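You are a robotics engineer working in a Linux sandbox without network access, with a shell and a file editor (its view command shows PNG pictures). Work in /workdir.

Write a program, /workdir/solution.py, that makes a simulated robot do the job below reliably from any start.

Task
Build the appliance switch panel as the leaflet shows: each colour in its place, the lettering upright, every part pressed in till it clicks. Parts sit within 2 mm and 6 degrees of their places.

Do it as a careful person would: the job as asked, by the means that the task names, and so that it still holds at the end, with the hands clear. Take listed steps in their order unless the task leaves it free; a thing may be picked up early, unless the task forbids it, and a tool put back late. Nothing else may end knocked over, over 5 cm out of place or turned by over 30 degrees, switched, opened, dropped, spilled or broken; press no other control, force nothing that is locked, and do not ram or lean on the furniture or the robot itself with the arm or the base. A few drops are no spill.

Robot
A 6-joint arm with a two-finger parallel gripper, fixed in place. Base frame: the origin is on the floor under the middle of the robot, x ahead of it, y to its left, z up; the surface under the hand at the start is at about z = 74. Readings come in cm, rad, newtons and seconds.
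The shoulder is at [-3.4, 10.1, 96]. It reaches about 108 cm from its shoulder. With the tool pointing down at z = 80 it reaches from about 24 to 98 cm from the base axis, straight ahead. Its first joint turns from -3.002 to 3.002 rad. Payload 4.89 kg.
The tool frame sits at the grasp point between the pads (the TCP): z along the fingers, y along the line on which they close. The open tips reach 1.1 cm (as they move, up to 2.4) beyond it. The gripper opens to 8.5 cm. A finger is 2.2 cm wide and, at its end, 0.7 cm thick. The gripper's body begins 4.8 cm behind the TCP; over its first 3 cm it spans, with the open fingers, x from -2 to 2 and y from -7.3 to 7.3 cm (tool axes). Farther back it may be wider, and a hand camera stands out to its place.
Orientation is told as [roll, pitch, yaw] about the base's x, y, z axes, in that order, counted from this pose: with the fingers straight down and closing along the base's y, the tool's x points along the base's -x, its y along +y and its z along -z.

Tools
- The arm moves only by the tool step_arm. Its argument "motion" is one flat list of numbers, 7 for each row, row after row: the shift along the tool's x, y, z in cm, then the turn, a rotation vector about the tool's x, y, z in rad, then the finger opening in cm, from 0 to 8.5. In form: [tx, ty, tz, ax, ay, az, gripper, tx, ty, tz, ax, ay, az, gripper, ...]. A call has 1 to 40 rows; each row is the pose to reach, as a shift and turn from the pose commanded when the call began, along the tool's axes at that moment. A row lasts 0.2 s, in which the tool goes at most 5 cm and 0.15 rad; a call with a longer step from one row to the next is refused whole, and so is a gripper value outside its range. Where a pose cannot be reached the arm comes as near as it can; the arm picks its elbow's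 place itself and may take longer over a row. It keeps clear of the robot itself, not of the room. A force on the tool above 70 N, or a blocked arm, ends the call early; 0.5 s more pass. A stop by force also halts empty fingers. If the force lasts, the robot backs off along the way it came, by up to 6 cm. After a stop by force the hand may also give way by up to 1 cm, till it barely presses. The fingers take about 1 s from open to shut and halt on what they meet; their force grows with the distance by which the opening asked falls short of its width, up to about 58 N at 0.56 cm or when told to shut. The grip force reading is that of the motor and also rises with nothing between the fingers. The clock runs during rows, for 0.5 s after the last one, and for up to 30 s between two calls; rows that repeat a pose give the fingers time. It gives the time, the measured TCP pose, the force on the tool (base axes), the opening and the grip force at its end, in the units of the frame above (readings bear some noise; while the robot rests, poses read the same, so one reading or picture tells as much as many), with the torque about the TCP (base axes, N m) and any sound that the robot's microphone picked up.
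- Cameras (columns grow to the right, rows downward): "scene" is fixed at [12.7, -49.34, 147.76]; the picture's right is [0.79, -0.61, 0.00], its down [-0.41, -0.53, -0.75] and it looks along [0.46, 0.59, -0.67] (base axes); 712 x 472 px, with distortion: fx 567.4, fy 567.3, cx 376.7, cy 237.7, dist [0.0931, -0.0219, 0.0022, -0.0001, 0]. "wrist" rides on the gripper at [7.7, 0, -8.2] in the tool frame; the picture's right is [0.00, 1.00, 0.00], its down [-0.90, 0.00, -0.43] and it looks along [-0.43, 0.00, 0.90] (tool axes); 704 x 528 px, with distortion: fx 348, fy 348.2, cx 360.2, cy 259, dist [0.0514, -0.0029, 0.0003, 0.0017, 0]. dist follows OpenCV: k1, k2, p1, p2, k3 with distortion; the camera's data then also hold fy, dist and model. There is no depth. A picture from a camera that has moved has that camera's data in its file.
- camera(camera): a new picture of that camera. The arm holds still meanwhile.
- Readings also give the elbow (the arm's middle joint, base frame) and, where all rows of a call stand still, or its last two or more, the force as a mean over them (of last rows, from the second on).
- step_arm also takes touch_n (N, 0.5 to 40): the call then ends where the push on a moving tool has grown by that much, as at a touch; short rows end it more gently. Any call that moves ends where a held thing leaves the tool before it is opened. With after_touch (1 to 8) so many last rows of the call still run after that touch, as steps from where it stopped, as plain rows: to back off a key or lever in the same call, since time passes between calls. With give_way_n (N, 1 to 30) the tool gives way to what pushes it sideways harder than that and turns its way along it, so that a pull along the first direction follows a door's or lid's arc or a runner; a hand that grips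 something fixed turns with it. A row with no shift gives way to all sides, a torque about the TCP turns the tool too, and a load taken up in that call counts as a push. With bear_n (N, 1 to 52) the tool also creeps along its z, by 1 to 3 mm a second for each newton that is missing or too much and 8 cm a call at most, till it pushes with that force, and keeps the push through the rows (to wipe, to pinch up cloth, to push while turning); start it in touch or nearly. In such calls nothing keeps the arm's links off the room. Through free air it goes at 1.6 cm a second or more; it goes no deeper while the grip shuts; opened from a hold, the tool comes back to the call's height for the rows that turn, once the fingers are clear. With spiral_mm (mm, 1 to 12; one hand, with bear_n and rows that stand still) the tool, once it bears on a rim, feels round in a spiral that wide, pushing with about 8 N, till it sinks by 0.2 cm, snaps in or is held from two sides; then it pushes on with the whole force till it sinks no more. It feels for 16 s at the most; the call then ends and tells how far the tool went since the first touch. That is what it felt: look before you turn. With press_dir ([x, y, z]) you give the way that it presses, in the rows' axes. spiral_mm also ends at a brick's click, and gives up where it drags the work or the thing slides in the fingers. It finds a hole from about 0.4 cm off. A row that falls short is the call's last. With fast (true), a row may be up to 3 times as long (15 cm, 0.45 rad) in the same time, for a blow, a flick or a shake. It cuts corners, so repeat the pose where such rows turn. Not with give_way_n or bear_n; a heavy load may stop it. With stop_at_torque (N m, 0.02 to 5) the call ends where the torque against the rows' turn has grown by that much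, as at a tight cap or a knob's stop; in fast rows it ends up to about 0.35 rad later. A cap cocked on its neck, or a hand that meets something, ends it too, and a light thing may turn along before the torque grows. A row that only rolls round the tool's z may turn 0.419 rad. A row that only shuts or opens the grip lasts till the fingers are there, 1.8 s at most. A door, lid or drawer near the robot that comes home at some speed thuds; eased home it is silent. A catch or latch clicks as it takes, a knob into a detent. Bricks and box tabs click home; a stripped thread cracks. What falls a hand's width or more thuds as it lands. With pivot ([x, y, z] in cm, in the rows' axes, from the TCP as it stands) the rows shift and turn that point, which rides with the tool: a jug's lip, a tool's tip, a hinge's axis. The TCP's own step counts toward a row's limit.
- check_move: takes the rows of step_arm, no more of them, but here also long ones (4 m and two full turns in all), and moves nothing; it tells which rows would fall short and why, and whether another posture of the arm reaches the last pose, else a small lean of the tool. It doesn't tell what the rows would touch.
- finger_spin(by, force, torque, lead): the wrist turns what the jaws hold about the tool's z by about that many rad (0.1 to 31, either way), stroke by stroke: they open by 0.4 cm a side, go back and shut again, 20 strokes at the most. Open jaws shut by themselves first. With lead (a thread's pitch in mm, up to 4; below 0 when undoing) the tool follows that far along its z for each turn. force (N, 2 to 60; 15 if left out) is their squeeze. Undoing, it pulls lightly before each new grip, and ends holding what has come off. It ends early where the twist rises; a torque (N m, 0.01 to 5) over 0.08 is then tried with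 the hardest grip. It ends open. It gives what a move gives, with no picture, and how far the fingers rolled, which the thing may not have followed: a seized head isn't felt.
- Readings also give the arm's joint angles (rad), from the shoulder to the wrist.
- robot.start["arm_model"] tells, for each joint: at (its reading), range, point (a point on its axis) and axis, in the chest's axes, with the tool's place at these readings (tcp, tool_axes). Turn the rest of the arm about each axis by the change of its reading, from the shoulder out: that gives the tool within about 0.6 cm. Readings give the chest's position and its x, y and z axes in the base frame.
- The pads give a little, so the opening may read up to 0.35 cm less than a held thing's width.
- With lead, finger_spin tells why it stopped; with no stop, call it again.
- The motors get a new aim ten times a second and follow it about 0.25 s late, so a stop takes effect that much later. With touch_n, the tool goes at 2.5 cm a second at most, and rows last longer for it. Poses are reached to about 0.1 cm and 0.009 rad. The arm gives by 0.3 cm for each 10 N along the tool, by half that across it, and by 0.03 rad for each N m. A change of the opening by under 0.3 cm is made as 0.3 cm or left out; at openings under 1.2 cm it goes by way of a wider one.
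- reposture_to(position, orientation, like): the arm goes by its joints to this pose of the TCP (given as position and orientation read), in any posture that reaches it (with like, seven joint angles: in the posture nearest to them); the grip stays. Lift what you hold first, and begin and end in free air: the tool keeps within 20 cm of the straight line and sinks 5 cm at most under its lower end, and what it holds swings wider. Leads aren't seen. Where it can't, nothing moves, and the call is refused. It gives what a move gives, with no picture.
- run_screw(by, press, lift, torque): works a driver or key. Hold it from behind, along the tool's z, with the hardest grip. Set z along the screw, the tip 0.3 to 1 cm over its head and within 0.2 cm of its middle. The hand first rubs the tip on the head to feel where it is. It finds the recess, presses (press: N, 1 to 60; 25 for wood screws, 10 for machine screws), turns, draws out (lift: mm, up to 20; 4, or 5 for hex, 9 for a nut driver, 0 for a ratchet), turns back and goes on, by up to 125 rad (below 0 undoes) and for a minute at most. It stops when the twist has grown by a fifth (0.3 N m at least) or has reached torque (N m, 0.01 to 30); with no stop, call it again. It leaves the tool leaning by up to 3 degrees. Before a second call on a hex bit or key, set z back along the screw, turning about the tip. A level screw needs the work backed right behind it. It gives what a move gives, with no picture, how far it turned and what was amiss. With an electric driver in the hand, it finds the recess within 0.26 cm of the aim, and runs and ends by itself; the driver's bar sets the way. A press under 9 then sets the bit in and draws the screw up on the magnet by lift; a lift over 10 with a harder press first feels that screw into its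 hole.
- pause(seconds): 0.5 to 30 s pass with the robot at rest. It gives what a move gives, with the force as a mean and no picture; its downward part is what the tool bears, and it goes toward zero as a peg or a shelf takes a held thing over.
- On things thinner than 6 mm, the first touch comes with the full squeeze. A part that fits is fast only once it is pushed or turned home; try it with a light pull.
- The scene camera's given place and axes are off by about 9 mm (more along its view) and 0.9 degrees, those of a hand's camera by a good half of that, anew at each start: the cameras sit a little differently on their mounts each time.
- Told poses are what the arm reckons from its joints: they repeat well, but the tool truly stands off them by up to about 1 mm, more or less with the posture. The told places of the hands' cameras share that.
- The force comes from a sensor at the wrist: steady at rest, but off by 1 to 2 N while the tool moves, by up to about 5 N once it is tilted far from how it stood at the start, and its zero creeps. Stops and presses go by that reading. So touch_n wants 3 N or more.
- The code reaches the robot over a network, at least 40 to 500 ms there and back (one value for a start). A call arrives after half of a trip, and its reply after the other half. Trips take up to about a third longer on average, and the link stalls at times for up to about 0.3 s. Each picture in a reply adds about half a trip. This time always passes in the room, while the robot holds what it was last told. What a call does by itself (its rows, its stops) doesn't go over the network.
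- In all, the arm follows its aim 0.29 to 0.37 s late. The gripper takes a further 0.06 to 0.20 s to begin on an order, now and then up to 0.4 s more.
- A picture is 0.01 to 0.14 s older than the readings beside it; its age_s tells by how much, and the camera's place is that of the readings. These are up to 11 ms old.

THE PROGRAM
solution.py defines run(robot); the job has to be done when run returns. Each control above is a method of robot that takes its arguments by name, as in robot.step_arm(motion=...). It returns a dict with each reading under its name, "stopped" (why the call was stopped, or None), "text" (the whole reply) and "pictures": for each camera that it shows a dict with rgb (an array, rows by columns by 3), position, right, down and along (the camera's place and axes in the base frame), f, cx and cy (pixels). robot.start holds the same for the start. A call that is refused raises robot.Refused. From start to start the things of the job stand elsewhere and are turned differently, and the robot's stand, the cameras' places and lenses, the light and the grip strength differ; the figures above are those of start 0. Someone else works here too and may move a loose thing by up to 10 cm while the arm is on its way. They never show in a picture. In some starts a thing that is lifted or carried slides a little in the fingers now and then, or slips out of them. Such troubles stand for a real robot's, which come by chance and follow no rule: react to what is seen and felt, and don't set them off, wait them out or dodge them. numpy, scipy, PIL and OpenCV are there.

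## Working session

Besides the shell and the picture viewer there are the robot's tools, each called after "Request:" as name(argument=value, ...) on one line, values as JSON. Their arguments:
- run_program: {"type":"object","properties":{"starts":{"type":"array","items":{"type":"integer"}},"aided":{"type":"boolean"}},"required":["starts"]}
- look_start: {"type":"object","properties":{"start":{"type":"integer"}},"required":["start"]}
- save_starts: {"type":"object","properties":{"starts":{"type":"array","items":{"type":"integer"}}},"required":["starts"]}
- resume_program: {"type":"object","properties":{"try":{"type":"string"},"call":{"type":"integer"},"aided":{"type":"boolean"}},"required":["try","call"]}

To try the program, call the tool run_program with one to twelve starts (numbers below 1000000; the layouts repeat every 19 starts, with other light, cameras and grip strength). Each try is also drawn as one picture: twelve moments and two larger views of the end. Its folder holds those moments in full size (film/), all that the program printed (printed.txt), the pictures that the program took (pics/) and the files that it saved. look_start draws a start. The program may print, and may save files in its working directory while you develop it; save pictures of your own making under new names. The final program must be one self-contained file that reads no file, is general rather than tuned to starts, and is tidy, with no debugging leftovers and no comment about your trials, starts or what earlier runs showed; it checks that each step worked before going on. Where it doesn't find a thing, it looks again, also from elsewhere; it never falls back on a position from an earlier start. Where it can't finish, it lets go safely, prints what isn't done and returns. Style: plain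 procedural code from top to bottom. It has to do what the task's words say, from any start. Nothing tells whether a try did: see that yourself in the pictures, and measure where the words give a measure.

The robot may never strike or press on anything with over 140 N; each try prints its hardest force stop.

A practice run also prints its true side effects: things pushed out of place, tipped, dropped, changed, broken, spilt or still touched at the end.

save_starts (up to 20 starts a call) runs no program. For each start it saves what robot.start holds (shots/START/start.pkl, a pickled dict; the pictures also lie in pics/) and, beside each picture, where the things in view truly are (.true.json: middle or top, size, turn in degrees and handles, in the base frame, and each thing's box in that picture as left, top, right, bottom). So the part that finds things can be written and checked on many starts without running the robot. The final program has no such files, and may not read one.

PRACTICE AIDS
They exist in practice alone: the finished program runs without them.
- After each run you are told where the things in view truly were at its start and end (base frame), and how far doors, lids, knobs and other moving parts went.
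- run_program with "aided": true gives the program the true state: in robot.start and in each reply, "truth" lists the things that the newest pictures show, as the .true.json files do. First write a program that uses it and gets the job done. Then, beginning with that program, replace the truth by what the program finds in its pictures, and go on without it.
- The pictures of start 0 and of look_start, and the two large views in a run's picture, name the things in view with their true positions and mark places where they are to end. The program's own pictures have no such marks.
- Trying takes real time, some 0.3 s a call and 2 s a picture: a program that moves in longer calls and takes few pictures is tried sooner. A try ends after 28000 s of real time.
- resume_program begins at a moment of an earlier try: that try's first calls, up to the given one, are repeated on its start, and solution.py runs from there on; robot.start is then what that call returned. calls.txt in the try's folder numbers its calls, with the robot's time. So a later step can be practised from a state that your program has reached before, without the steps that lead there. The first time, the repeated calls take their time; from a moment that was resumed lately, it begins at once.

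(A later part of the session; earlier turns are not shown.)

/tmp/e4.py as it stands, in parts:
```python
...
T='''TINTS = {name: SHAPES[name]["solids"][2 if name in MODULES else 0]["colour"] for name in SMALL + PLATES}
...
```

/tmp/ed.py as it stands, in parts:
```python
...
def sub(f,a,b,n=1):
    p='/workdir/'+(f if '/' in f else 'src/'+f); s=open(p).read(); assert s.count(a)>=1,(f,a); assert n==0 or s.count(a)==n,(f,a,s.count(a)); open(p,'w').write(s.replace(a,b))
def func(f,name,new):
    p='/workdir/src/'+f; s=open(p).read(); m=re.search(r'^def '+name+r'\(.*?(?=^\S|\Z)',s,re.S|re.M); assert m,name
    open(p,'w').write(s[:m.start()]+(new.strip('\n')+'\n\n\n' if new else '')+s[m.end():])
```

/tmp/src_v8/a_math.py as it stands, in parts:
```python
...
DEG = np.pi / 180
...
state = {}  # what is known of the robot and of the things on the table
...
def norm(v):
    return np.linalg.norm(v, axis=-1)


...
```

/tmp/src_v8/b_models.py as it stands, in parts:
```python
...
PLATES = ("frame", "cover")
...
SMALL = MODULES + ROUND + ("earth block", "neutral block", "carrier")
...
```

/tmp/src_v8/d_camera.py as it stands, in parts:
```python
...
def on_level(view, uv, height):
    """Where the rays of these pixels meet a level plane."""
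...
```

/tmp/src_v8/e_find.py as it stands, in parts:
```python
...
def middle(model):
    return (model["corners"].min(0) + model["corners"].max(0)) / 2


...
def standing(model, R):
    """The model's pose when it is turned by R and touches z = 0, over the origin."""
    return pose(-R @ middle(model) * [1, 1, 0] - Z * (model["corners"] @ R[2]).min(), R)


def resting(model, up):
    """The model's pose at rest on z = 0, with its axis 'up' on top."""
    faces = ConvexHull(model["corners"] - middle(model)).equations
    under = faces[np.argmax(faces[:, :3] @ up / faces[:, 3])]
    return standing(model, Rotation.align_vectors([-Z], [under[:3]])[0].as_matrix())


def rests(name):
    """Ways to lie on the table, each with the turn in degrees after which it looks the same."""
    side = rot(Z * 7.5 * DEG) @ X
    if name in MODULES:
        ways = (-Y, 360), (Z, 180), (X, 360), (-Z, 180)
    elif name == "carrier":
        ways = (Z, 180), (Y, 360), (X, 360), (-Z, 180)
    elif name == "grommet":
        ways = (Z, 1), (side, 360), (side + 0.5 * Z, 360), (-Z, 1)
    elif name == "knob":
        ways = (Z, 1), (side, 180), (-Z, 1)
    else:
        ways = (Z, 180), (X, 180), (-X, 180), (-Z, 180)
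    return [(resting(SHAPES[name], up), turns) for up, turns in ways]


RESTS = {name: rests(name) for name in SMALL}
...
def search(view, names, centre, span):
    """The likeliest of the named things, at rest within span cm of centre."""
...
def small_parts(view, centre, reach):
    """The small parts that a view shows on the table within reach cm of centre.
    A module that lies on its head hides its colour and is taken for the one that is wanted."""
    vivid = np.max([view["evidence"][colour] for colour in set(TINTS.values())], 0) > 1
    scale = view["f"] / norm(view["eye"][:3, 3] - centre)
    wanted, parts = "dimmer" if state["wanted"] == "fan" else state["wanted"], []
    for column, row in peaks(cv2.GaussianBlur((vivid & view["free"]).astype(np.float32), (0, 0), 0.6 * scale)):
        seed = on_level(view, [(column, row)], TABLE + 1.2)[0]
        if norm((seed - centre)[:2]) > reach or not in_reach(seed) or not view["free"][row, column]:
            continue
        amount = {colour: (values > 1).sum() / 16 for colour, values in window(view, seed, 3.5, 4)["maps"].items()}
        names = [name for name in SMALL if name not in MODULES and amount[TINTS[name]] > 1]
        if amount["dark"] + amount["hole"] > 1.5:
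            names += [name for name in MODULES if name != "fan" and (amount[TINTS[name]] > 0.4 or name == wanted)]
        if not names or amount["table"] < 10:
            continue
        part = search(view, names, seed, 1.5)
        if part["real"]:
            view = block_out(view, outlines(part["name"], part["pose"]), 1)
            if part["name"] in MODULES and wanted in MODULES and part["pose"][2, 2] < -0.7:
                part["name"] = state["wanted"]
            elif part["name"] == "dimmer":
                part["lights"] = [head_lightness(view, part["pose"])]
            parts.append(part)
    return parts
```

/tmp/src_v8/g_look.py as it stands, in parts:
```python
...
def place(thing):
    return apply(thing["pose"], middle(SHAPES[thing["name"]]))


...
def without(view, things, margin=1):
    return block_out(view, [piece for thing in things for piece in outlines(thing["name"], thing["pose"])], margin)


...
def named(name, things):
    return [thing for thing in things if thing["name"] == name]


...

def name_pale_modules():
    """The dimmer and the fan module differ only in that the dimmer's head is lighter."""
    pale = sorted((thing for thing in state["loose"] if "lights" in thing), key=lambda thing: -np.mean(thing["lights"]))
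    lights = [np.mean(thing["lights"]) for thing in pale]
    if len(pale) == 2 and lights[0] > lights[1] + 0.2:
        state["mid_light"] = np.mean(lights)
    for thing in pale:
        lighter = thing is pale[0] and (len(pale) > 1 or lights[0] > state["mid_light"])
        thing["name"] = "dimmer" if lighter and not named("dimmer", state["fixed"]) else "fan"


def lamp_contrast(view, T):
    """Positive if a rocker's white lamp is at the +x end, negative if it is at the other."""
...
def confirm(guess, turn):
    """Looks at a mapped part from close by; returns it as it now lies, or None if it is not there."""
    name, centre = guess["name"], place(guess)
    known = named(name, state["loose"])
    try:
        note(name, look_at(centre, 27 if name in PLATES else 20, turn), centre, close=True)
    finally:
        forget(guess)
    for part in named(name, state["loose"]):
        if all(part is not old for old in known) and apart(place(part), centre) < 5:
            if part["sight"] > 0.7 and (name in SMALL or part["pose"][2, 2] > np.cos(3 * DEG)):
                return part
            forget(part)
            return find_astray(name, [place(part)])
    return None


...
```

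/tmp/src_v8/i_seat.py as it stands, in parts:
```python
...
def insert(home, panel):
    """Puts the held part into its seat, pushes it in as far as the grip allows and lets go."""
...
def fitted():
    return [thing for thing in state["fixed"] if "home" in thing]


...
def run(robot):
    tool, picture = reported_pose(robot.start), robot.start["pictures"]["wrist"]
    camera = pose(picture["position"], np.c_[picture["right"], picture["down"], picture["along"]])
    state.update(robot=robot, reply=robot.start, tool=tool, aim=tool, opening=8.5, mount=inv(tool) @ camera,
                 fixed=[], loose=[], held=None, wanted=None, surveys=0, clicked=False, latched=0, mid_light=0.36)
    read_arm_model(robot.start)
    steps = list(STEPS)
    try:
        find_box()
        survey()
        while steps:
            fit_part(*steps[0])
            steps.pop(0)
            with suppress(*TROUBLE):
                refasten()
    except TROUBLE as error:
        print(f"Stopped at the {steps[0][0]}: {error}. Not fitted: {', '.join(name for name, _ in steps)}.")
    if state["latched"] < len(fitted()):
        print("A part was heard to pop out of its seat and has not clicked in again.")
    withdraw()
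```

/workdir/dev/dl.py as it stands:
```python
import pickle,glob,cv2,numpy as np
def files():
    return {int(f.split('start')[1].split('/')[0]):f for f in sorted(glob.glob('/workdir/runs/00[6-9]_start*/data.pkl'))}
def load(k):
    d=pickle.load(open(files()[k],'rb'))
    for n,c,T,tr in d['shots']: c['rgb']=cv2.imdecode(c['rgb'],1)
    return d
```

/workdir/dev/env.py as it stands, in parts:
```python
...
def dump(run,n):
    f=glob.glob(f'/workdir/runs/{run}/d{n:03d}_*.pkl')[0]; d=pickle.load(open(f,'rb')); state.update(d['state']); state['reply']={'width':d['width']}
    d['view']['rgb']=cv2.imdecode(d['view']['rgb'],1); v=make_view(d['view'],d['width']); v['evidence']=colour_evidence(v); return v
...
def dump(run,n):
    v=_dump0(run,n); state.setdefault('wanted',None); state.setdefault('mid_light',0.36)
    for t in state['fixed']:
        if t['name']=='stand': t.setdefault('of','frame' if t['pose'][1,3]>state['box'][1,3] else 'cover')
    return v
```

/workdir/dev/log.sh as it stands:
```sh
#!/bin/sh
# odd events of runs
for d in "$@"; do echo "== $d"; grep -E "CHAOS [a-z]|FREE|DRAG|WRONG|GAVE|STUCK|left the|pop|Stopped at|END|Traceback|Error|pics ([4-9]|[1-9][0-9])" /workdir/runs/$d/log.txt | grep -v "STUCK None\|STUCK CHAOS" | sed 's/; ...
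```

```bash
cd /workdir && W=170 dev/log.sh 031_start16 031_start3 | grep -v knob; sed -n '/STEP dimmer/,$p' runs/031_start8/log.txt | cut -c1-210 | head -70; grep survey runs/031_start8/log.txt | head -1; grep "STEP" runs/031_start8/log.txt | tr '\n' ' '
```

```text
== 031_start16
[116 p19] STUCK the fingers did not close on it ['fit_part', 'fetch', 'pick']
[471 p42] CHAOS tipped fridge to 0
[499 p43] CHAOS tipped fridge to 80
[527 p44] CHAOS tipped fridge to 121
[551 p49] FREE fridge at [ 6. -42. 2.] tilt 121 match 0.79 ('err', ([ 0.01, -0.11, 0.03]), 121)
[551 p49] locate fridge [ 5.94 -41.73 1.87] tilt 121 match 0.79 pics 5 
[751 p58] CHAOS tipped dimmer to 0
[779 p59] CHAOS tipped dimmer to 80
[807 p60] CHAOS tipped dimmer to 142
[855 p72] FREE dimmer at [ -2.7 -38.9 1.8] tilt 121 match 0.81 ('err', ([-0. , -0.07, -0.03]), 121)
[855 p72] locate dimmer [ -2.69 -38.92 1.78] tilt 121 match 0.81 pics 12 
[928 p75] move None stopped in row 8: the held thing left the tool F [-0.9, -0.1, -0.1] w 0.0 [ -4.27 -13.24 12.11]
[928 p75] STUCK stopped in row 8: the held thing left the tool ['insert', 'line_up', 'travel', 'go']
[1362 p105] END calls 507 real 1079 cpu 75 None
== 031_start3
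[343 p36] CHAOS tipped hob to 0
[370 p37] CHAOS tipped hob to 80
[397 p38] CHAOS tipped hob to 121
[417 p43] locate hob [ -2.96 -30.05 1.16] tilt 180 match 0.64 pics 5 WRONG [-0. -0.2 -0.6] 121
[531 p48] CHAOS tipped fridge to 0
[557 p49] CHAOS tipped fridge to 80
[582 p50] CHAOS tipped fridge to 121
[585 p51] locate fridge [ -6.07 -18.13 1.16] tilt 180 match 0.60 pics 1 WRONG [-0.1 -0.2 -0.6] 121
[652 p54] move None stopped in row 5: the held thing left the tool F [0.5, 0.7, 0.2] w 0.0 [-11.08 -11.48 10.42]
[652 p54] STUCK stopped in row 5: the held thing left the tool ['insert', 'line_up', 'travel', 'go']
[787 p63] CHAOS tipped dimmer to 0
[817 p64] CHAOS tipped dimmer to 80
[821 p65] locate dimmer [ -2.85 -35.92 1.21] tilt 90 match 0.37 pics 1 WRONG [ 0.1 0.1 -1. ] 79
[824 p66] locate dimmer [ -2.83 -35.88 1.21] tilt 90 match 0.36 pics 1 WRONG [ 0.1 0.1 -1. ] 79
[835 p66] STUCK the fingers did not close on it ['fit_part', 'fetch', 'pick']
[857 p71] locate dimmer [ -2.84 -35.74 2.1 ] tilt 90 match 0.57 pics 5 
[899 p74] STUCK it has slid in the fingers ['fit_part', 'insert', 'line_up']
[964 p78] move None stopped in row 1: the held thing left the tool F [2.9, 0.6, 3.4] w 0.0 [-18.84 -17.51 7.13]
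[964 p78] STUCK stopped in row 1: the held thing left the tool ['fit_part', 'fetch', 'put_down', 'travel', 'go']
[1361 p105] END calls 545 real 1064 cpu 69 None
[1073 p97] STEP dimmer
[1084 p100]  locate dimmer [  3.65 -24.25   1.21] tilt 90 match 0.78 sight 1.00 [0.2  0.15 0.24 0.11 0.24 0.25 0.14 0.22] pics 3 WRONG [ 0.4 11.9 -0.6] 121
[1098 p100]     SLID dimmer [-1.65 -0.01  1.8 ] tilt 121 call 2 at [  5.01 -24.24   6.6 ] w 4.2
[1098 p100]  pick dimmer [-0. 43.  1.] w 4.20/4.20 open 5.6 True
[1102 p100]     SLID dimmer [4.35 2.37 1.65] tilt 121 call 3 at [ -1.32 -27.26   8.  ] w 4.2
[1107 p100]     SLID dimmer [-3.33  0.   -3.15] tilt 121 call 4 at [ -1.3  -27.27   3.42] w 4.2
[1107 p100]    touch [ 0.08 -0.02  0.26 -0.14 -0.11 -0.14] F [-0.4, 0.9, -0.3]
[1114 p101]  locate dimmer [ -0.02 -26.99   2.  ] tilt 0 match 0.91 sight 1.00 [0.12 0.2  0.15 0.24 0.11 0.24 0.25 0.14 0.22] pics 1 WRONG [-3.3  9.2  0.2] 121
[1127 p102]     SLID dimmer [-0.   -0.    2.56] tilt 121 call 2 at [ -0.01 -27.01   8.81] w 3.0
[1127 p102]  pick dimmer [ 0.  0. 11.] w 3.00/3.00 open 4.4 False
[1131 p102]     SLID dimmer [41.57  3.21  4.12] tilt 121 call 3 at [-3.21  3.8  13.08] w 3.0
[1131 p103]   held [-0.    0.    0.    0.   -0.09  0.  ] match 0.94 (121, 124) [(array([40.05, -6.33,  8.33]), -110.0, 121)]
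[1131 p103]   panel [ 0.   -0.02  0.  ] lean [-0.1  0.1 90.1]
[1138 p103]     SLID dimmer [-0.09  0.14 -4.45] tilt 121 call 4 at [-3.07  3.79  8.3 ] w 3.0
[1145 p103]   push [((0.19),[-0.7,0.9,5.3]),((0.19),11.9),((0.18),20.5),((0.18),30.5),((0.17),40.6),((0.17),2.5)] NOCLICK [0.02 0.  ] [0.7, 1.0, 2.5]
[1158 p103]    touch [ 0.01 -0.02  0.3  -0.12  0.29  0.02] F [-0.5, 0.8, 1.0]
[1169 p103]   push [((0.4),[-0.5,0.8,1.0]),((0.37),7.8),((0.35),17.7),((0.35),25.1),((0.35),32.5),((0.34),42.4),((0.34),49.4),((0.34),59.5),((0.4),1.6)] NOCLICK [ 0.   -0.01] [-0.1, 0.9, 1.6]
[1171 p103]  STUCK it did not click ['run', 'fit_part']
[1171 p103]  RECOVER held None 0.0 [-3.12  3.79 14.09]
[1197 p108]   FREE dimmer at [-3.7  0.6  5.1] tilt 23 match 0.41 ('err', array([-6.9 , 36.72,  3.23]), 121)
[1237 p116] survey [('cover', 16, -23), ('microwave', -14, -14), ('carrier', -24, 19), ('knob', 18, 40), ('fuse', -4, -17), ('knob', 13, 8), ('dimmer', 4, -36), ('box', 0, 0), ('leaflet', 24, 13), ('stand', 16,
[1264 p121]   FREE dimmer at [  3.3 -36.1   1.8] tilt 121 match 0.79 ('err', array([ 0.07,  0.01, -0.09]), 121)
[1264 p121]  locate dimmer [  3.35 -36.14   1.79] tilt 121 match 0.79 sight 1.00 [] pics 18 
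[1286 p121]  pick dimmer [ -5. -13. -20.] w 2.43/2.42 open 3.8 True
[1293 p121]    touch [ 0.06 -0.03  0.24  0.01  0.01  0.23] F [-1.1, 1.8, 1.3]
[1299 p122]  locate dimmer [  0.19 -36.04   2.1 ] tilt 90 match 0.62 sight 1.00 [0.46] pics 1 
[1312 p122]  pick dimmer [-12. -34. -20.] w 2.43/2.42 open 3.8 True
[1320 p122]    touch [-0.   -0.02  0.48  0.15 -0.07  0.06] F [-2.5, 2.3, 0.6]
[1327 p123]  locate dimmer [ -0.24 -35.92   2.  ] tilt 0 match 0.97 sight 1.00 [0.5  0.46] pics 1 
[1341 p124]  pick dimmer [   0.    0. -110.] w 3.00/3.00 open 4.4 False
[1345 p125]   held [-0.    0.    0.    0.   -0.04  0.  ] match 0.95 (122, 124) [(array([ 0.02,  0.01, -0.1 ]), -90.0, 0)]
[1345 p125]   panel [0.01 0.01 0.01] lean [  0.    0.  -89.9]
[1347 p125]    touch [ 0.02  0.05  4.25 -0.09 -0.01 -0.11] F [-0.4, 1.4, 0.9]
[1350 p126]   held [-0.   -0.   -0.    0.   -0.01 -0.  ] match 0.98 (122, 124) [(array([ 0.04,  0.  , -0.08]), -90.0, 0)]
[1350 p126]   panel [ 0.02 -0.02  0.02] lean [  0.    0.  -89.9]
[1353 p126]    touch [-0.01 -0.04  4.25 -0.11 -0.01 -0.13] F [-0.6, 1.3, 1.4]
[1356 p127]   held [-0.    0.   -0.    0.01  0.01 -0.  ] match 0.99 (122, 124) [(array([ 0.05,  0.03, -0.12]), -90.0, 0)]
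[1356 p127]   panel [ 0.01 -0.03  0.01] lean [  0.1   0.  -89.9]
[1358 p127]    touch [-0.03  0.05  4.25 -0.12 -0.   -0.1 ] F [-0.9, 1.8, 1.8]
[1359 p127]  STUCK it does not go into its seat ['fit_part', 'insert']
[1359 p127]  RECOVER held dimmer 3.0 [-3.07  3.82 13.93]
[1367 p127]    touch [ 0.11  0.01  0.22  0.12  0.13 -0.  ] F [-0.2, 1.7, 1.3]
[1377 p128]  locate dimmer [-14.91  23.97   2.  ] tilt 0 match 0.95 sight 1.00 [0.42 0.5  0.46] pics 1 
[1390 p129]  pick dimmer [-0.  0. 90.] w 3.00/3.00 open 4.4 False
[1393 p130]   held [-0.    0.    0.    0.   -0.02  0.  ] match 0.96 (124, 124) [(array([-0.06, -0.03, -0.09]), -90.0, 0)]
[1393 p130]   panel [ 0.01 -0.03  0.02] lean [-0.   0.1 90.1]
[1396 p130]    touch [-0.04  0.03  4.25  0.   -0.05 -0.22] F [-0.6, 2.1, 1.1]
[1398 p131]   held [-0.    0.    0.    0.   -0.01  0.  ] match 0.98 (124, 124) [(array([-0.04, -0.03, -0.05]), -90.0, 0)]
[1398 p131]   panel [ 0.01 -0.02  0.03] lean [-0.   0.1 90.1]
[1401 p131]    touch [-0.05 -0.01  4.24  0.01 -0.05  0.32] F [-0.5, 1.2, 1.6]
[1404 p132]   held [-0.  0. -0. -0. -0.  0.] match 0.97 (124, 124) [(array([-0.05, -0.04, -0.07]), -90.0, 0)]
[1404 p132]   panel [ 0.   -0.03  0.02] lean [-0.   0.1 90.1]
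[1406 p132]    touch [-0.02  0.02  4.24  0.01 -0.05 -0.2 ] F [-0.9, 1.8, 2.0]
[1407 p132]  STUCK it does not go into its seat ['fit_part', 'insert']
[1407 p132]  RECOVER held dimmer 3.0 [-3.04  3.77 13.94]
[1416 p132]    touch [ 0.01  0.01  0.21  0.04 -0.    0.41] F [-0.6, 1.9, 0.7]
[1424 p133]  locate dimmer [-15.02  24.06   2.  ] tilt 0 match 0.89 sight 1.00 [0.5  0.42 0.5  0.46] pics 1 
[1439 p134]  pick dimmer [ -0.   0. -90.] w 3.00/3.00 open 4.4 False
[1442 p135]   held [-0.   -0.   -0.   -0.   -0.03 -0.  ] match 0.95 (121, 124) [(array([-0.01,  0.08, -0.03]), -90.0, 0)]
[1442 p135]   panel [ 0.01 -0.03  0.01] lean [  0.    0.  -89.9]
[1444 p135]    touch [-0.05  0.02  4.3  -0.15 -0.08 -0.01] F [-0.5, 1.9, 0.8]
[1447 p136]   held [-0.   -0.   -0.    0.   -0.02 -0.  ] match 0.96 (121, 124) [(array([-0.01,  0.06,  0.  ]), -90.0, 0)]
[1447 p136]   panel [ 0.02 -0.03  0.01] lean [  0.1   0.  -89.9]
[1449 p136]    touch [-0.03  0.04  4.28 -0.17 -0.07 -0.01] F [-0.5, 1.4, 1.6]
[1452 p137]   held [ 0.   -0.   -0.    0.    0.01 -0.01] match 0.96 (121, 124) [(array([-0.06,  0.06, -0.03]), -90.0, 0)]
[1452 p137]   panel [ 0.01 -0.01  0.  ] lean [  0.    0.  -89.9]
[1455 p137]    touch [-0.02 -0.09  4.3   0.37 -0.01  0.03] F [-0.6, 2.2, 1.2]
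[1456 p137]  STUCK it does not go into its seat ['fit_part', 'insert']
[1456 p137]  RECOVER held dimmer 3.0 [-3.09  3.68 13.87]
[1464 p137]    touch [0.06 0.04 0.25 0.07 0.12 0.12] F [-0.4, 2.1, 1.0]
[61 p15] survey [('cover', 16, -23), ('frame', -1, 30), ('oven', -19, -41), ('fridge', -21, -17), ('microwave', -14, -14), ('grommet', -18, -5), ('carrier', -24, 19), ('grommet', 0, 44), ('knob', 18, 40), ('neutral block', 14, 34), ('fuse', -4, -17), ('hob', 16, -3), ('dishwasher', 17, -10), ('knob', 13, 8), ('earth block', 12, 2), ('fan', 4, -24), ('dimmer', 9, -38), ('box', 0, 0), ('leaflet', 24, 13), ('stand', 16, -23), ('stand', -1, 30)]
[61 p15] STEP grommet [104 p18] STEP grommet [137 p21] STEP earth block [172 p24] STEP neutral block [206 p27] STEP frame [327 p33] STEP oven [527 p57] STEP hob [721 p65] STEP fridge [915 p90] STEP dishwasher [1073 p97] STEP dimmer 
```

```bash
cd /workdir && cat > /tmp/r3.py <<'E'
exec(open('/workdir/dev/env.py').read())
last=None
for f in sorted(glob.glob('runs/031_start8/d*_view.pkl'))[:100]:
    st=pickle.load(open(f,'rb'))['state']
    s=(round(st['mid_light'],2),[(t['name'],(t['pose'][:2,3]-st['box'][:2,3]).round().tolist(),round(np.arccos(np.clip(t['pose'][2,2],-1,1))/DEG),round(t['match'],2),np.round(t.get('lights',[]),2).tolist()) for t in st['loose'] if t['name'] in('dimmer','fan')])
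    if s!=last: print(f[-13:-9],s)
    last=s
E
python /tmp/r3.py | cut -c1-230 | tail -32; python - <<'E'
import glob,re,numpy as np
D={}
for f in glob.glob('/workdir/runs/0[123]*/log.txt'):
    for l in open(f):
        m=re.search(r'locate (dimmer|fan) .*tilt (\d+) match ([\d.]+) sight [\d.]+ \[([^\]]+)\]',l)
        if m and 'WRONG' not in l:
            v=np.array(m.group(4).split(),float); D.setdefault((m.group(1),int(m.group(2))//45*45 if int(m.group(2))<88 else int(m.group(2))),[]).append((v[0],v.mean(),float(m.group(3))))
for k,v in sorted(D.items()):
    v=np.array(v); print(k,len(v),'newest',np.percentile(v[:,0],[0,5,50,95,100]).round(2),'mean',np.percentile(v[:,1],[0,5,50,95,100]).round(2),'match',np.percentile(v[:,2],[0,5,50]).round(2))
M={}
for f in glob.glob('/workdir/runs/0[123]*/log.txt'):
    for l in open(f):
        m=re.search(r'locate (\w+ ?\w*) \[.*tilt (\d+) match ([\d.]+) sight',l)
        if m and 'knob' not in l: M.setdefault(('WRONG' in l, m.group(1) if m.group(1) in('grommet','carrier','frame','cover') else 'block' if 'block' in l else 'module'),[]).append(float(m.group(3)))
for k,v in sorted(M.items()): print(k,len(v),np.percentile(v,[0,1,5,25,50,100]).round(2))
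E
```

```text
d008 (0.36, [])
d016 (np.float32(0.35), [('fan', [4.0, -24.0], 90, 0.83, [0.25, 0.14000000059604645, 0.2199999988079071]), ('dimmer', [9.0, -38.0], 90, 0.76, [0.5, 0.49000000953674316])])
d083 (np.float32(0.34), [('fan', [4.0, -24.0], 90, 0.82, [0.23999999463558197, 0.10999999940395355, 0.23999999463558197, 0.25, 0.14000000059604645, 0.2199999988079071]), ('dimmer', [9.0, -38.0], 90, 0.76, [0.4699999988079071, 0.5,
d096 (np.float32(0.35), [('fan', [4.0, -24.0], 90, 0.82, [0.23999999463558197, 0.10999999940395355, 0.23999999463558197, 0.25, 0.14000000059604645, 0.2199999988079071]), ('dimmer', [3.0, -36.0], 0, 0.78, [0.5199999809265137, 0.469
d097 (np.float32(0.35), [('fan', [4.0, -24.0], 90, 0.82, [0.23999999463558197, 0.10999999940395355, 0.23999999463558197, 0.25, 0.14000000059604645, 0.2199999988079071]), ('dimmer', [3.0, -36.0], 80, 0.94, [0.5, 0.5199999809265137,
d098 (np.float32(0.34), [('fan', [4.0, -24.0], 90, 0.82, [0.23999999463558197, 0.10999999940395355, 0.23999999463558197, 0.25, 0.14000000059604645, 0.2199999988079071]), ('dimmer', [3.0, -36.0], 142, 0.6, [0.44999998807907104, 0.5
d099 (np.float32(0.34), [('fan', [4.0, -24.0], 90, 0.82, [0.23999999463558197, 0.10999999940395355, 0.23999999463558197, 0.25, 0.14000000059604645, 0.2199999988079071])])
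d100 (np.float32(-0.23), [('dimmer', [4.0, -24.0], 90, 0.83, [0.15000000596046448, 0.23999999463558197, 0.10999999940395355, 0.23999999463558197, 0.25, 0.14000000059604645, 0.2199999988079071]), ('fan', [3.0, -36.0], 90, 0.55, [-0
d101 (np.float32(-0.23), [('fan', [3.0, -36.0], 90, 0.55, [-0.6600000262260437]), ('dimmer', [0.0, -27.0], 0, 0.78, [0.20000000298023224, 0.15000000596046448, 0.23999999463558197, 0.10999999940395355, 0.23999999463558197, 0.25, 0.
d102 (np.float32(-0.24), [('fan', [3.0, -36.0], 90, 0.55, [-0.6600000262260437]), ('dimmer', [-0.0, -27.0], 0, 0.91, [0.11999999731779099, 0.20000000298023224, 0.15000000596046448, 0.23999999463558197, 0.10999999940395355, 0.23999
d103 (np.float32(-0.24), [('fan', [3.0, -36.0], 90, 0.55, [-0.6600000262260437])])
d104 (np.float32(-0.24), [('fan', [3.0, -36.0], 90, 0.55, [-0.6600000262260437]), ('dimmer', [-3.0, 4.0], 0, 0.91, [0.11999999731779099, 0.20000000298023224, 0.15000000596046448, 0.23999999463558197, 0.10999999940395355, 0.2399999
d105 (np.float32(-0.24), [('fan', [3.0, -36.0], 90, 0.55, [-0.6600000262260437])])
('dimmer', 0) 48 newest [0.38 0.42 0.5  0.54 0.61] mean [0.4  0.44 0.49 0.56 0.61] match [0.72 0.78 0.92]
('dimmer', 89) 20 newest [0.41 0.45 0.52 0.56 0.56] mean [0.39 0.43 0.51 0.53 0.54] match [0.65 0.67 0.74]
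('dimmer', 90) 23 newest [0.35 0.45 0.5  0.58 0.65] mean [0.37 0.46 0.5  0.57 0.65] match [0.57 0.6  0.71]
('fan', 0) 30 newest [-0.1  -0.03  0.06  0.19  0.22] mean [-0.    0.02  0.1   0.25  0.28] match [0.69 0.72 0.88]
('fan', 89) 6 newest [-0.02  0.01  0.11  0.24  0.25] mean [-0.02 -0.    0.15  0.19  0.2 ] match [0.63 0.66 0.76]
('fan', 90) 35 newest [-0.05  0.05  0.13  0.25  0.27] mean [0.02 0.05 0.12 0.28 0.29] match [0.58 0.66 0.76]
(False, 'block') 290 [0.69 0.74 0.8  0.87 0.94 1.  ]
(False, 'carrier') 51 [0.62 0.62 0.66 0.75 0.81 0.94]
(False, 'cover') 53 [0.78 0.78 0.79 0.83 0.86 0.95]
(False, 'frame') 93 [0.71 0.77 0.79 0.81 0.83 0.92]
(False, 'grommet') 291 [0.57 0.64 0.68 0.77 0.83 0.99]
(False, 'module') 684 [0.57 0.63 0.68 0.76 0.82 0.99]
(True, 'block') 18 [0.61 0.63 0.7  0.73 0.78 0.89]
(True, 'carrier') 3 [0.47 0.47 0.49 0.58 0.69 0.76]
(True, 'grommet') 58 [0.49 0.5  0.54 0.6  0.69 0.81]
(True, 'module') 13 [0.36 0.36 0.37 0.59 0.63 0.91]
```

```bash
cd /workdir && cat > /tmp/r4.py <<'E'
exec(open('/workdir/dev/env.py').read())
for n in SMALL: print(n,[(round(np.arccos(np.clip(T[2,2],-1,1))/DEG),t) for T,t in RESTS[n]])
E
python /tmp/r4.py > /tmp/before.txt; python - <<'E'
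import sys; sys.path.insert(0,'/tmp')
from ed import sub, func
func('e_find.py','resting','''
def resting(model, up):
    """The model's pose at rest on z = 0, with its axis 'up' on top."""
    volumes = [np.ptp(body["corners"], axis=0).prod() for body in model["solids"]]
    balance = np.average([middle(body) for body in model["solids"]], 0, volumes)
    faces = ConvexHull(model["corners"] - balance).equations
    under = faces[np.argmax(faces[:, :3] @ up / faces[:, 3])]
    return standing(model, Rotation.align_vectors([-Z], [under[:3]])[0].as_matrix())
''')
sub('e_find.py','ways = (-Y, 360), (Z, 180), (X, 360), (-Z, 180)','ways = (-Y, 360), (Z, 180), (X, 360), (X - 0.6 * Z, 360), (-Z, 180)')
sub('e_find.py','A module that lies on its head hides its colour','A module that lies head down hides its colour')
sub('e_find.py','part["pose"][2, 2] < -0.7','part["pose"][2, 2] < -0.4')
func('g_look.py','name_pale_modules','''
def name_pale_modules():
    """The dimmer and the fan module differ only in that the dimmer's head is lighter.
    The lightness that parts them is taken while both still lie untouched."""
    pale = [thing for thing in state["loose"] if "lights" in thing]
    lights = [np.median(thing["lights"]) for thing in pale]
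    if len(pale) == 2 and np.ptp(lights) > 0.2 and not fitted():
        state["mid_light"] = np.clip(np.mean(lights), 0.25, 0.42)
    for thing, light in zip(pale, lights):
        lighter = light == max(lights) and light > state["mid_light"]
        thing["name"] = "dimmer" if lighter and not named("dimmer", state["fixed"]) else "fan"
''')
sub('g_look.py','''            if part["sight"] > 0.7 and (name in SMALL or part["pose"][2, 2] > np.cos(3 * DEG)):
''','''            flat = name in SMALL or part["pose"][2, 2] > np.cos(3 * DEG)
            if flat and part["sight"] > 0.7 and part["match"] > 0.52:
''')
sub('i_seat.py','mid_light=0.36','mid_light=0.34')
E
python /tmp/r4.py > /tmp/after.txt; paste -d'\n' /tmp/before.txt /tmp/after.txt
cat > /tmp/r5.py <<'E'
import glob,pickle,numpy as np,os
for r in sorted(glob.glob('/workdir/runs/0[123]*')):
    fs=sorted(glob.glob(r+'/d*_view.pkl'))
    if len(fs)<50: continue
    mid=None; lo=[];hi=[]
    for f in fs[8::2]:
        st=pickle.load(open(f,'rb'))['state']
        if 'mid_light' not in st: break
        pale=[t for t in st['loose'] if t.get('lights')]
        if mid is None and pale:
            L=[np.median(t['lights']) for t in pale]; mid=np.clip(np.mean(L),.25,.42) if len(L)==2 and np.ptp(L)>.2 else .34; n0=len(L)
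        if any(t['name']=='dimmer' for t in st['fixed']): break
        for t in pale: (hi if t['name']=='dimmer' else lo).append(np.median(t['lights']))
    if mid is not None and lo and hi: print(os.path.basename(r),n0,'mid %.2f  fan<=%.2f dimmer>=%.2f  margins %.2f %.2f'%(mid,max(lo),min(hi),mid-max(lo),min(hi)-mid))
E
python /tmp/r5.py
```

```text
oven [(88, 360), (0, 180), (80, 360), (180, 180)]
oven [(88, 360), (0, 180), (80, 360), (121, 360), (180, 180)]
hob [(88, 360), (0, 180), (80, 360), (180, 180)]
hob [(88, 360), (0, 180), (80, 360), (121, 360), (180, 180)]
fridge [(88, 360), (0, 180), (80, 360), (180, 180)]
fridge [(88, 360), (0, 180), (80, 360), (121, 360), (180, 180)]
dishwasher [(88, 360), (0, 180), (80, 360), (180, 180)]
dishwasher [(88, 360), (0, 180), (80, 360), (121, 360), (180, 180)]
dimmer [(90, 360), (0, 180), (90, 360), (180, 180)]
dimmer [(88, 360), (0, 180), (80, 360), (121, 360), (180, 180)]
fan [(90, 360), (0, 180), (90, 360), (180, 180)]
fan [(88, 360), (0, 180), (80, 360), (121, 360), (180, 180)]
microwave [(88, 360), (0, 180), (80, 360), (180, 180)]
microwave [(88, 360), (0, 180), (80, 360), (121, 360), (180, 180)]
fuse [(88, 360), (0, 180), (80, 360), (180, 180)]
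fuse [(88, 360), (0, 180), (80, 360), (121, 360), (180, 180)]
grommet [(0, 1), (90, 360), (60, 360), (180, 1)]
grommet [(0, 1), (90, 360), (60, 360), (180, 1)]
knob [(0, 1), (90, 180), (180, 1)]
knob [(0, 1), (90, 180), (180, 1)]
earth block [(0, 180), (90, 180), (90, 180), (180, 180)]
earth block [(0, 180), (90, 180), (90, 180), (180, 180)]
neutral block [(0, 180), (90, 180), (90, 180), (180, 180)]
neutral block [(0, 180), (90, 180), (90, 180), (180, 180)]
carrier [(0, 180), (77, 360), (81, 360), (180, 180)]
carrier [(0, 180), (77, 360), (81, 360), (180, 180)]
028_start13 2 mid 0.30  fan<=0.07 dimmer>=0.52  margins 0.23 0.22
028_start15 2 mid 0.35  fan<=0.21 dimmer>=0.50  margins 0.15 0.15
028_start18 2 mid 0.32  fan<=0.16 dimmer>=0.50  margins 0.16 0.18
028_start6 2 mid 0.29  fan<=0.08 dimmer>=0.50  margins 0.21 0.21
028_start9 2 mid 0.29  fan<=0.09 dimmer>=0.50  margins 0.21 0.21
029_start13 2 mid 0.30  fan<=0.08 dimmer>=0.53  margins 0.22 0.23
029_start14 2 mid 0.36  fan<=0.23 dimmer>=0.50  margins 0.14 0.14
029_start16 2 mid 0.34  fan<=0.35 dimmer>=0.50  margins -0.01 0.16
029_start9 2 mid 0.29  fan<=0.08 dimmer>=0.50  margins 0.21 0.21
031_start16 2 mid 0.34  fan<=0.34 dimmer>=0.31  margins 0.00 -0.03
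031_start3 2 mid 0.32  fan<=0.15 dimmer>=0.37  margins 0.16 0.05
031_start8 2 mid 0.36  fan<=0.23 dimmer>=0.20  margins 0.13 -0.16
```

```bash
cd /workdir && cat > /tmp/r3.py <<'E'
exec(open('/workdir/dev/env.py').read())
for r in sys.argv[1:]:
  last=None; print(r)
  for f in sorted(glob.glob(f'runs/{r}/d*_view.pkl')):
    st=pickle.load(open(f,'rb'))['state']
    s=(round(float(st['mid_light']),2),[(t['name'],(t['pose'][:2,3]-st['box'][:2,3]).round().astype(int).tolist(),round(np.arccos(np.clip(t['pose'][2,2],-1,1))/DEG),round(t['match'],2),[round(float(x),2) for x in t.get('lights',[])]) for t in st['loose'] if t['name'] in('dimmer','fan')])
    if s!=last: print(f[-13:-9],s)
    last=s
E
python /tmp/r3.py 029_start16 031_start16 031_start3 | cut -c1-220; sed -i "/'mid_light' not in st/d" /tmp/r5.py; python /tmp/r5.py | awk '{print $1,$2,$4,$5,$6,$8,$9}' | column -c 200 | head -50
```

```text
029_start16
d008 (0.36, [])
d016 (0.36, [('fan', [-25, -18], 90, 0.74, [0.2, 0.5]), ('dimmer', [-3, -37], 90, 0.75, [0.5, 0.5])])
d018 (0.36, [('dimmer', [-3, -37], 90, 0.75, [0.5, 0.5]), ('fan', [-25, -18], 90, 0.74, [0.21, 0.2, 0.5])])
d019 (0.4, [('dimmer', [-3, -37], 90, 0.75, [0.5, 0.5]), ('fan', [-25, -18], 90, 0.73, [0.26, 0.21, 0.2, 0.5])])
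d042 (0.39, [('dimmer', [-3, -37], 90, 0.75, [0.5, 0.5]), ('fan', [-25, -18], 90, 0.75, [0.27, 0.26, 0.21, 0.2, 0.5])])
d047 (0.39, [('fan', [-25, -18], 90, 0.75, [0.27, 0.26, 0.21, 0.2, 0.5]), ('dimmer', [-3, -36], 89, 0.75, [0.5, 0.5, 0.5])])
d052 (0.4, [('dimmer', [-3, -36], 89, 0.75, [0.5, 0.5, 0.5]), ('fan', [-25, -18], 89, 0.66, [0.32, 0.27, 0.26, 0.21, 0.2, 0.5])])
d053 (0.4, [('dimmer', [-3, -36], 89, 0.75, [0.5, 0.5, 0.5]), ('fan', [-25, -18], 89, 0.68, [0.32, 0.32, 0.27, 0.26, 0.21, 0.2, 0.5])])
d056 (0.4, [('fan', [-25, -18], 89, 0.68, [0.32, 0.32, 0.27, 0.26, 0.21, 0.2, 0.5]), ('dimmer', [-31, -11], 90, 0.68, [0.5, 0.5, 0.5, 0.5])])
d057 (0.4, [('fan', [-25, -18], 89, 0.68, [0.32, 0.32, 0.27, 0.26, 0.21, 0.2, 0.5]), ('dimmer', [-24, -6], 0, 0.72, [0.5, 0.5, 0.5, 0.5, 0.5])])
d058 (0.4, [('fan', [-25, -18], 89, 0.68, [0.32, 0.32, 0.27, 0.26, 0.21, 0.2, 0.5]), ('dimmer', [-24, -6], 0, 0.9, [0.5, 0.5, 0.5, 0.5, 0.5, 0.5])])
d059 (0.4, [('fan', [-25, -18], 89, 0.68, [0.32, 0.32, 0.27, 0.26, 0.21, 0.2, 0.5])])
d061 (0.4, [('fan', [-31, -14], 90, 0.76, [0.26, 0.32, 0.32, 0.27, 0.26, 0.21, 0.2, 0.5])])
d062 (0.4, [('fan', [-24, -15], 0, 0.87, [0.27, 0.26, 0.32, 0.32, 0.27, 0.26, 0.21, 0.2, 0.5])])
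d063 (0.4, [('fan', [-24, -15], 1, 0.87, [0.22, 0.27, 0.26, 0.32, 0.32, 0.27, 0.26, 0.21, 0.2, 0.5])])
d064 (0.4, [])
031_start16
d008 (0.36, [])
d016 (0.36, [('fan', [-25, -18], 90, 0.75, [0.18, 0.5]), ('dimmer', [-3, -36], 90, 0.77, [0.5, 0.5])])
d043 (0.36, [('fan', [-25, -18], 90, 0.75, [0.18, 0.5]), ('dimmer', [-3, -36], 90, 0.76, [0.5, 0.5, 0.5])])
d047 (0.36, [('fan', [-25, -18], 90, 0.75, [0.18, 0.5]), ('dimmer', [-3, -36], 90, 0.84, [0.5, 0.5, 0.5, 0.5])])
d051 (0.36, [('fan', [-25, -18], 90, 0.75, [0.18, 0.5]), ('dimmer', [-3, -36], 89, 0.73, [0.5, 0.5, 0.5, 0.5, 0.5])])
d052 (0.36, [('fan', [-25, -18], 90, 0.75, [0.18, 0.5]), ('dimmer', [-3, -36], 90, 0.74, [0.5, 0.5, 0.5, 0.5, 0.5, 0.5])])
d055 (0.36, [('dimmer', [-3, -36], 90, 0.74, [0.5, 0.5, 0.5, 0.5, 0.5, 0.5]), ('fan', [-25, -18], 89, 0.62, [0.31, 0.18, 0.5])])
d056 (0.36, [('dimmer', [-3, -36], 90, 0.74, [0.5, 0.5, 0.5, 0.5, 0.5, 0.5]), ('fan', [-25, -18], 89, 0.64, [0.31, 0.31, 0.18, 0.5])])
d059 (0.36, [('fan', [-25, -18], 89, 0.64, [0.31, 0.31, 0.18, 0.5]), ('dimmer', [-3, -39], 0, 0.7, [0.5, 0.5, 0.5, 0.5, 0.5, 0.5, 0.5])])
d060 (0.36, [('fan', [-25, -18], 89, 0.64, [0.31, 0.31, 0.18, 0.5]), ('dimmer', [-3, -39], 80, 0.75, [0.5, 0.5, 0.5, 0.5, 0.5, 0.5, 0.5, 0.5])])
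d061 (0.36, [('fan', [-25, -18], 89, 0.64, [0.31, 0.31, 0.18, 0.5]), ('dimmer', [-3, -39], 142, 0.6, [0.5, 0.5, 0.5, 0.5, 0.5, 0.5, 0.5, 0.5, 0.5])])
d062 (0.36, [('fan', [-25, -18], 89, 0.64, [0.31, 0.31, 0.18, 0.5])])
d063 (0.36, [('fan', [-25, -18], 89, 0.64, [0.31, 0.31, 0.18, 0.5]), ('dimmer', [-4, -39], 90, 0.64, [0.5])])
d064 (0.36, [('fan', [-25, -18], 89, 0.64, [0.31, 0.31, 0.18, 0.5])])
d065 (0.36, [('fan', [-25, -18], 89, 0.64, [0.31, 0.31, 0.18, 0.5]), ('dimmer', [-4, -39], 90, 0.61, [0.5])])
d066 (0.36, [('fan', [-25, -18], 89, 0.64, [0.31, 0.31, 0.18, 0.5])])
d067 (0.36, [('dimmer', [-25, -18], 89, 0.64, [0.31, 0.31, 0.18, 0.5]), ('fan', [-3, -39], 90, 0.39, [0.31])])
d068 (0.36, [('dimmer', [-3, -39], 90, 0.39, [0.31]), ('fan', [-25, -18], 90, 0.78, [0.15, 0.31, 0.31, 0.18, 0.5])])
d069 (0.36, [('fan', [-25, -18], 90, 0.78, [0.15, 0.31, 0.31, 0.18, 0.5])])
d073 (0.36, [('fan', [-25, -18], 90, 0.78, [0.15, 0.31, 0.31, 0.18, 0.5]), ('dimmer', [-3, -39], 80, 0.81, [])])
d074 (0.39, [('fan', [-25, -18], 90, 0.78, [0.15, 0.31, 0.31, 0.18, 0.5]), ('dimmer', [-6, -39], 0, 0.6, [0.5])])
d075 (0.39, [('fan', [-25, -18], 90, 0.78, [0.15, 0.31, 0.31, 0.18, 0.5]), ('dimmer', [-6, -39], 0, 0.77, [0.5, 0.5])])
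d076 (0.39, [('fan', [-25, -18], 90, 0.78, [0.15, 0.31, 0.31, 0.18, 0.5]), ('dimmer', [-4, -13], 0, 0.77, [0.5, 0.5])])
d077 (0.39, [('fan', [-25, -18], 90, 0.78, [0.15, 0.31, 0.31, 0.18, 0.5]), ('dimmer', [-8, -23], 0, 0.91, [0.5])])
d078 (0.39, [('fan', [-25, -18], 90, 0.78, [0.15, 0.31, 0.31, 0.18, 0.5]), ('dimmer', [-8, -23], 0, 0.79, [0.48, 0.5])])
d079 (0.39, [('fan', [-25, -18], 90, 0.78, [0.15, 0.31, 0.31, 0.18, 0.5])])
d081 (0.39, [('fan', [-24, -18], 0, 0.8, [0.24, 0.15, 0.31, 0.31, 0.18, 0.5])])
d082 (0.39, [('fan', [-24, -18], 0, 0.88, [0.19, 0.24, 0.15, 0.31, 0.31, 0.18, 0.5])])
d083 (0.39, [])
031_start3
d008 (0.36, [])
d016 (0.32, [('fan', [-18, -16], 90, 0.81, [0.13, 0.12]), ('dimmer', [2, -39], 90, 0.84, [0.48, 0.54])])
d033 (0.32, [('fan', [-18, -16], 90, 0.81, [0.13, 0.12]), ('dimmer', [2, -39], 90, 0.82, [0.52, 0.48, 0.54])])
d037 (0.33, [('fan', [-18, -16], 90, 0.81, [0.13, 0.12]), ('dimmer', [2, -39], 90, 0.66, [0.59, 0.52, 0.48, 0.54])])
d041 (0.33, [('fan', [-18, -16], 90, 0.68, [0.18, 0.13, 0.12]), ('dimmer', [2, -39], 90, 0.83, [0.49, 0.59, 0.52, 0.48, 0.54])])
d043 (0.33, [('fan', [-18, -16], 90, 0.72, [0.18, 0.18, 0.13, 0.12]), ('dimmer', [2, -39], 90, 0.8, [0.48, 0.49, 0.59, 0.52, 0.48, 0.54])])
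d044 (0.34, [('fan', [-18, -16], 90, 0.72, [0.18, 0.18, 0.13, 0.12]), ('dimmer', [2, -39], 90, 0.69, [0.58, 0.48, 0.49, 0.59, 0.52, 0.48, 0.54])])
d056 (0.33, [('dimmer', [2, -39], 90, 0.69, [0.58, 0.48, 0.49, 0.59, 0.52, 0.48, 0.54]), ('fan', [-18, -16], 89, 0.81, [0.11, 0.18, 0.18, 0.13, 0.12])])
d064 (0.33, [('fan', [-18, -16], 89, 0.81, [0.11, 0.18, 0.18, 0.13, 0.12]), ('dimmer', [-3, -36], 0, 0.74, [0.54, 0.58, 0.48, 0.49, 0.59, 0.52, 0.48, 0.54])])
d065 (0.33, [('fan', [-18, -16], 89, 0.81, [0.11, 0.18, 0.18, 0.13, 0.12]), ('dimmer', [-3, -36], 80, 0.96, [0.5, 0.54, 0.58, 0.48, 0.49, 0.59, 0.52, 0.48, 0.54])])
d066 (0.33, [('fan', [-18, -16], 89, 0.81, [0.11, 0.18, 0.18, 0.13, 0.12]), ('dimmer', [-3, -36], 90, 0.37, [0.44, 0.5, 0.54, 0.58, 0.48, 0.49, 0.59, 0.52, 0.48, 0.54])])
d067 (0.33, [('fan', [-18, -16], 89, 0.81, [0.11, 0.18, 0.18, 0.13, 0.12]), ('dimmer', [-3, -36], 90, 0.36, [0.44, 0.44, 0.5, 0.54, 0.58, 0.48, 0.49, 0.59, 0.52, 0.48, 0.54])])
d068 (0.33, [('fan', [-18, -16], 89, 0.81, [0.11, 0.18, 0.18, 0.13, 0.12])])
d069 (0.27, [('fan', [-18, -16], 89, 0.81, [0.11, 0.18, 0.18, 0.13, 0.12]), ('dimmer', [-3, -36], 90, 0.45, [0.39])])
d070 (0.27, [('fan', [-18, -16], 89, 0.81, [0.11, 0.18, 0.18, 0.13, 0.12])])
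d071 (0.27, [('fan', [-18, -16], 89, 0.81, [0.11, 0.18, 0.18, 0.13, 0.12]), ('dimmer', [-3, -36], 90, 0.69, [0.39])])
d072 (0.26, [('fan', [-18, -16], 89, 0.81, [0.11, 0.18, 0.18, 0.13, 0.12]), ('dimmer', [-3, -36], 0, 0.57, [0.35, 0.39])])
d073 (0.28, [('fan', [-18, -16], 89, 0.81, [0.11, 0.18, 0.18, 0.13, 0.12]), ('dimmer', [-3, -36], 0, 0.93, [0.5, 0.35, 0.39])])
d074 (0.28, [('fan', [-18, -16], 89, 0.81, [0.11, 0.18, 0.18, 0.13, 0.12])])
d075 (0.28, [('fan', [-18, -16], 89, 0.81, [0.11, 0.18, 0.18, 0.13, 0.12]), ('dimmer', [-18, 21], 0, 0.93, [0.5, 0.35, 0.39])])
d076 (0.29, [('fan', [-18, -16], 89, 0.81, [0.11, 0.18, 0.18, 0.13, 0.12]), ('dimmer', [-18, 21], 0, 0.96, [0.5, 0.5, 0.35, 0.39])])
d077 (0.29, [('fan', [-18, -16], 89, 0.81, [0.11, 0.18, 0.18, 0.13, 0.12])])
d079 (0.29, [('fan', [-19, -18], 0, 0.84, [0.24, 0.11, 0.18, 0.18, 0.13, 0.12])])
d080 (0.29, [('fan', [-18, -18], 0, 0.84, [0.24, 0.24, 0.11, 0.18, 0.18, 0.13, 0.12])])
d081 (0.29, [('fan', [-18, -18], 0, 0.89, [0.12, 0.24, 0.24, 0.11, 0.18, 0.18, 0.13, 0.12])])
d082 (0.29, [])bash: column: command not found
```

```bash
cd /workdir && python - <<'E'
import sys; sys.path.insert(0,'/tmp')
from ed import sub, func
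func('g_look.py','name_pale_modules','''
def name_pale_modules():
    """The dimmer and the fan module differ only in that the dimmer's head is lighter.
    Unless both have been made out well, the dimmer's has to be plainly white."""
    pale = [thing for thing in state["loose"] if "lights" in thing]
    lights = [np.median(thing["lights"]) for thing in pale]
    bar = 0.28 if len(pale) > 1 and all(thing["match"] > 0.6 for thing in pale) else 0.38
    for thing, light in zip(pale, lights):
        lighter = light == max(lights) and light > bar
        thing["name"] = "dimmer" if lighter and not named("dimmer", state["fixed"]) else "fan"
''')
sub('i_seat.py',', mid_light=0.34','')
E
grep -n mid_light src/*; cat > /tmp/r6.py <<'E'
# old against new search on saved views: what does each view yield, against the truth?
exec(open('/workdir/dev/env.py').read())
import os
from multiprocessing import Pool
cv2.setNumThreads(1)
KEY={'earth block':'earth','neutral block':'neutral','fuse':'fuse module'}
def job(a):
    r,n=a; d=pickle.load(open(glob.glob(f'runs/{r}/d{n:03d}_*.pkl')[0],'rb')); v=dump(r,n)
    if not d['truth'] or state['held'] or d['width']<8: return []
    c=on_level(v,[(360,259)],75)[0]; close=v['eye'][2,3]<100
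    w=without(v,state['fixed']+[t for t in state['loose'] if t['name'] in PLATES])
    out=[]
    for p in small_parts(w,c,11 if close else 22):
        t=min(d['truth'],key=lambda t:norm(t['centre']-place(p))); tl=np.arccos(np.clip(p['pose'][2,2],-1,1))/DEG
        nm=p['name']; ok=KEY.get(nm,nm) in t['name'] or (nm=='dimmer' and 'fan' in t['name'])
        if nm!='knob': out.append((r,n,bool(close),nm,t['name'],bool(ok),round(tl),t['tilt'],round(float(norm(t['centre']-place(p))),2),round(p['match'],2),round(float(p['sight']),2)))
    return out
jobs=[(r,int(os.path.basename(f)[1:4])) for r in sys.argv[1:] for f in sorted(glob.glob(f'runs/{r}/d*_view.pkl'))[8:]]
with Pool(os.cpu_count()) as P: R=sum(P.map(job,jobs),[])
print(len(R),'found;',sum(r[7]>110 and r[7]<130 for r in R),'of them slanted')
bad=[r for r in R if r[10]>0.7 and (not r[5] or abs(r[6]-r[7])>12 or r[8]>0.5)]
print(len(bad),'bad'); [print(b) for b in bad]
print('slanted matches',sorted(r[9] for r in R if 110<r[7]<130 and r[2]))
E
nproc; time python /tmp/r6.py 031_start8 031_start3 031_start16
```

```text
2
267 found; 66 of them slanted
0 bad
slanted matches [0.72, 0.75, 0.76, 0.76, 0.76, 0.77, 0.77, 0.77, 0.77, 0.77, 0.77, 0.78, 0.78, 0.78, 0.79, 0.79, 0.79, 0.8, 0.8, 0.8, 0.8, 0.8, 0.8, 0.8, 0.8, 0.81, 0.81, 0.81, 0.82, 0.82, 0.83, 0.83, 0.83, 0.83, 0.83, 0.84, 0.84, 0.84, 0.84, 0.84, 0.86, 0.87, 0.87, 0.88, 0.89]
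real	1m17.171s
user	2m16.073s
sys	0m3.949s
```

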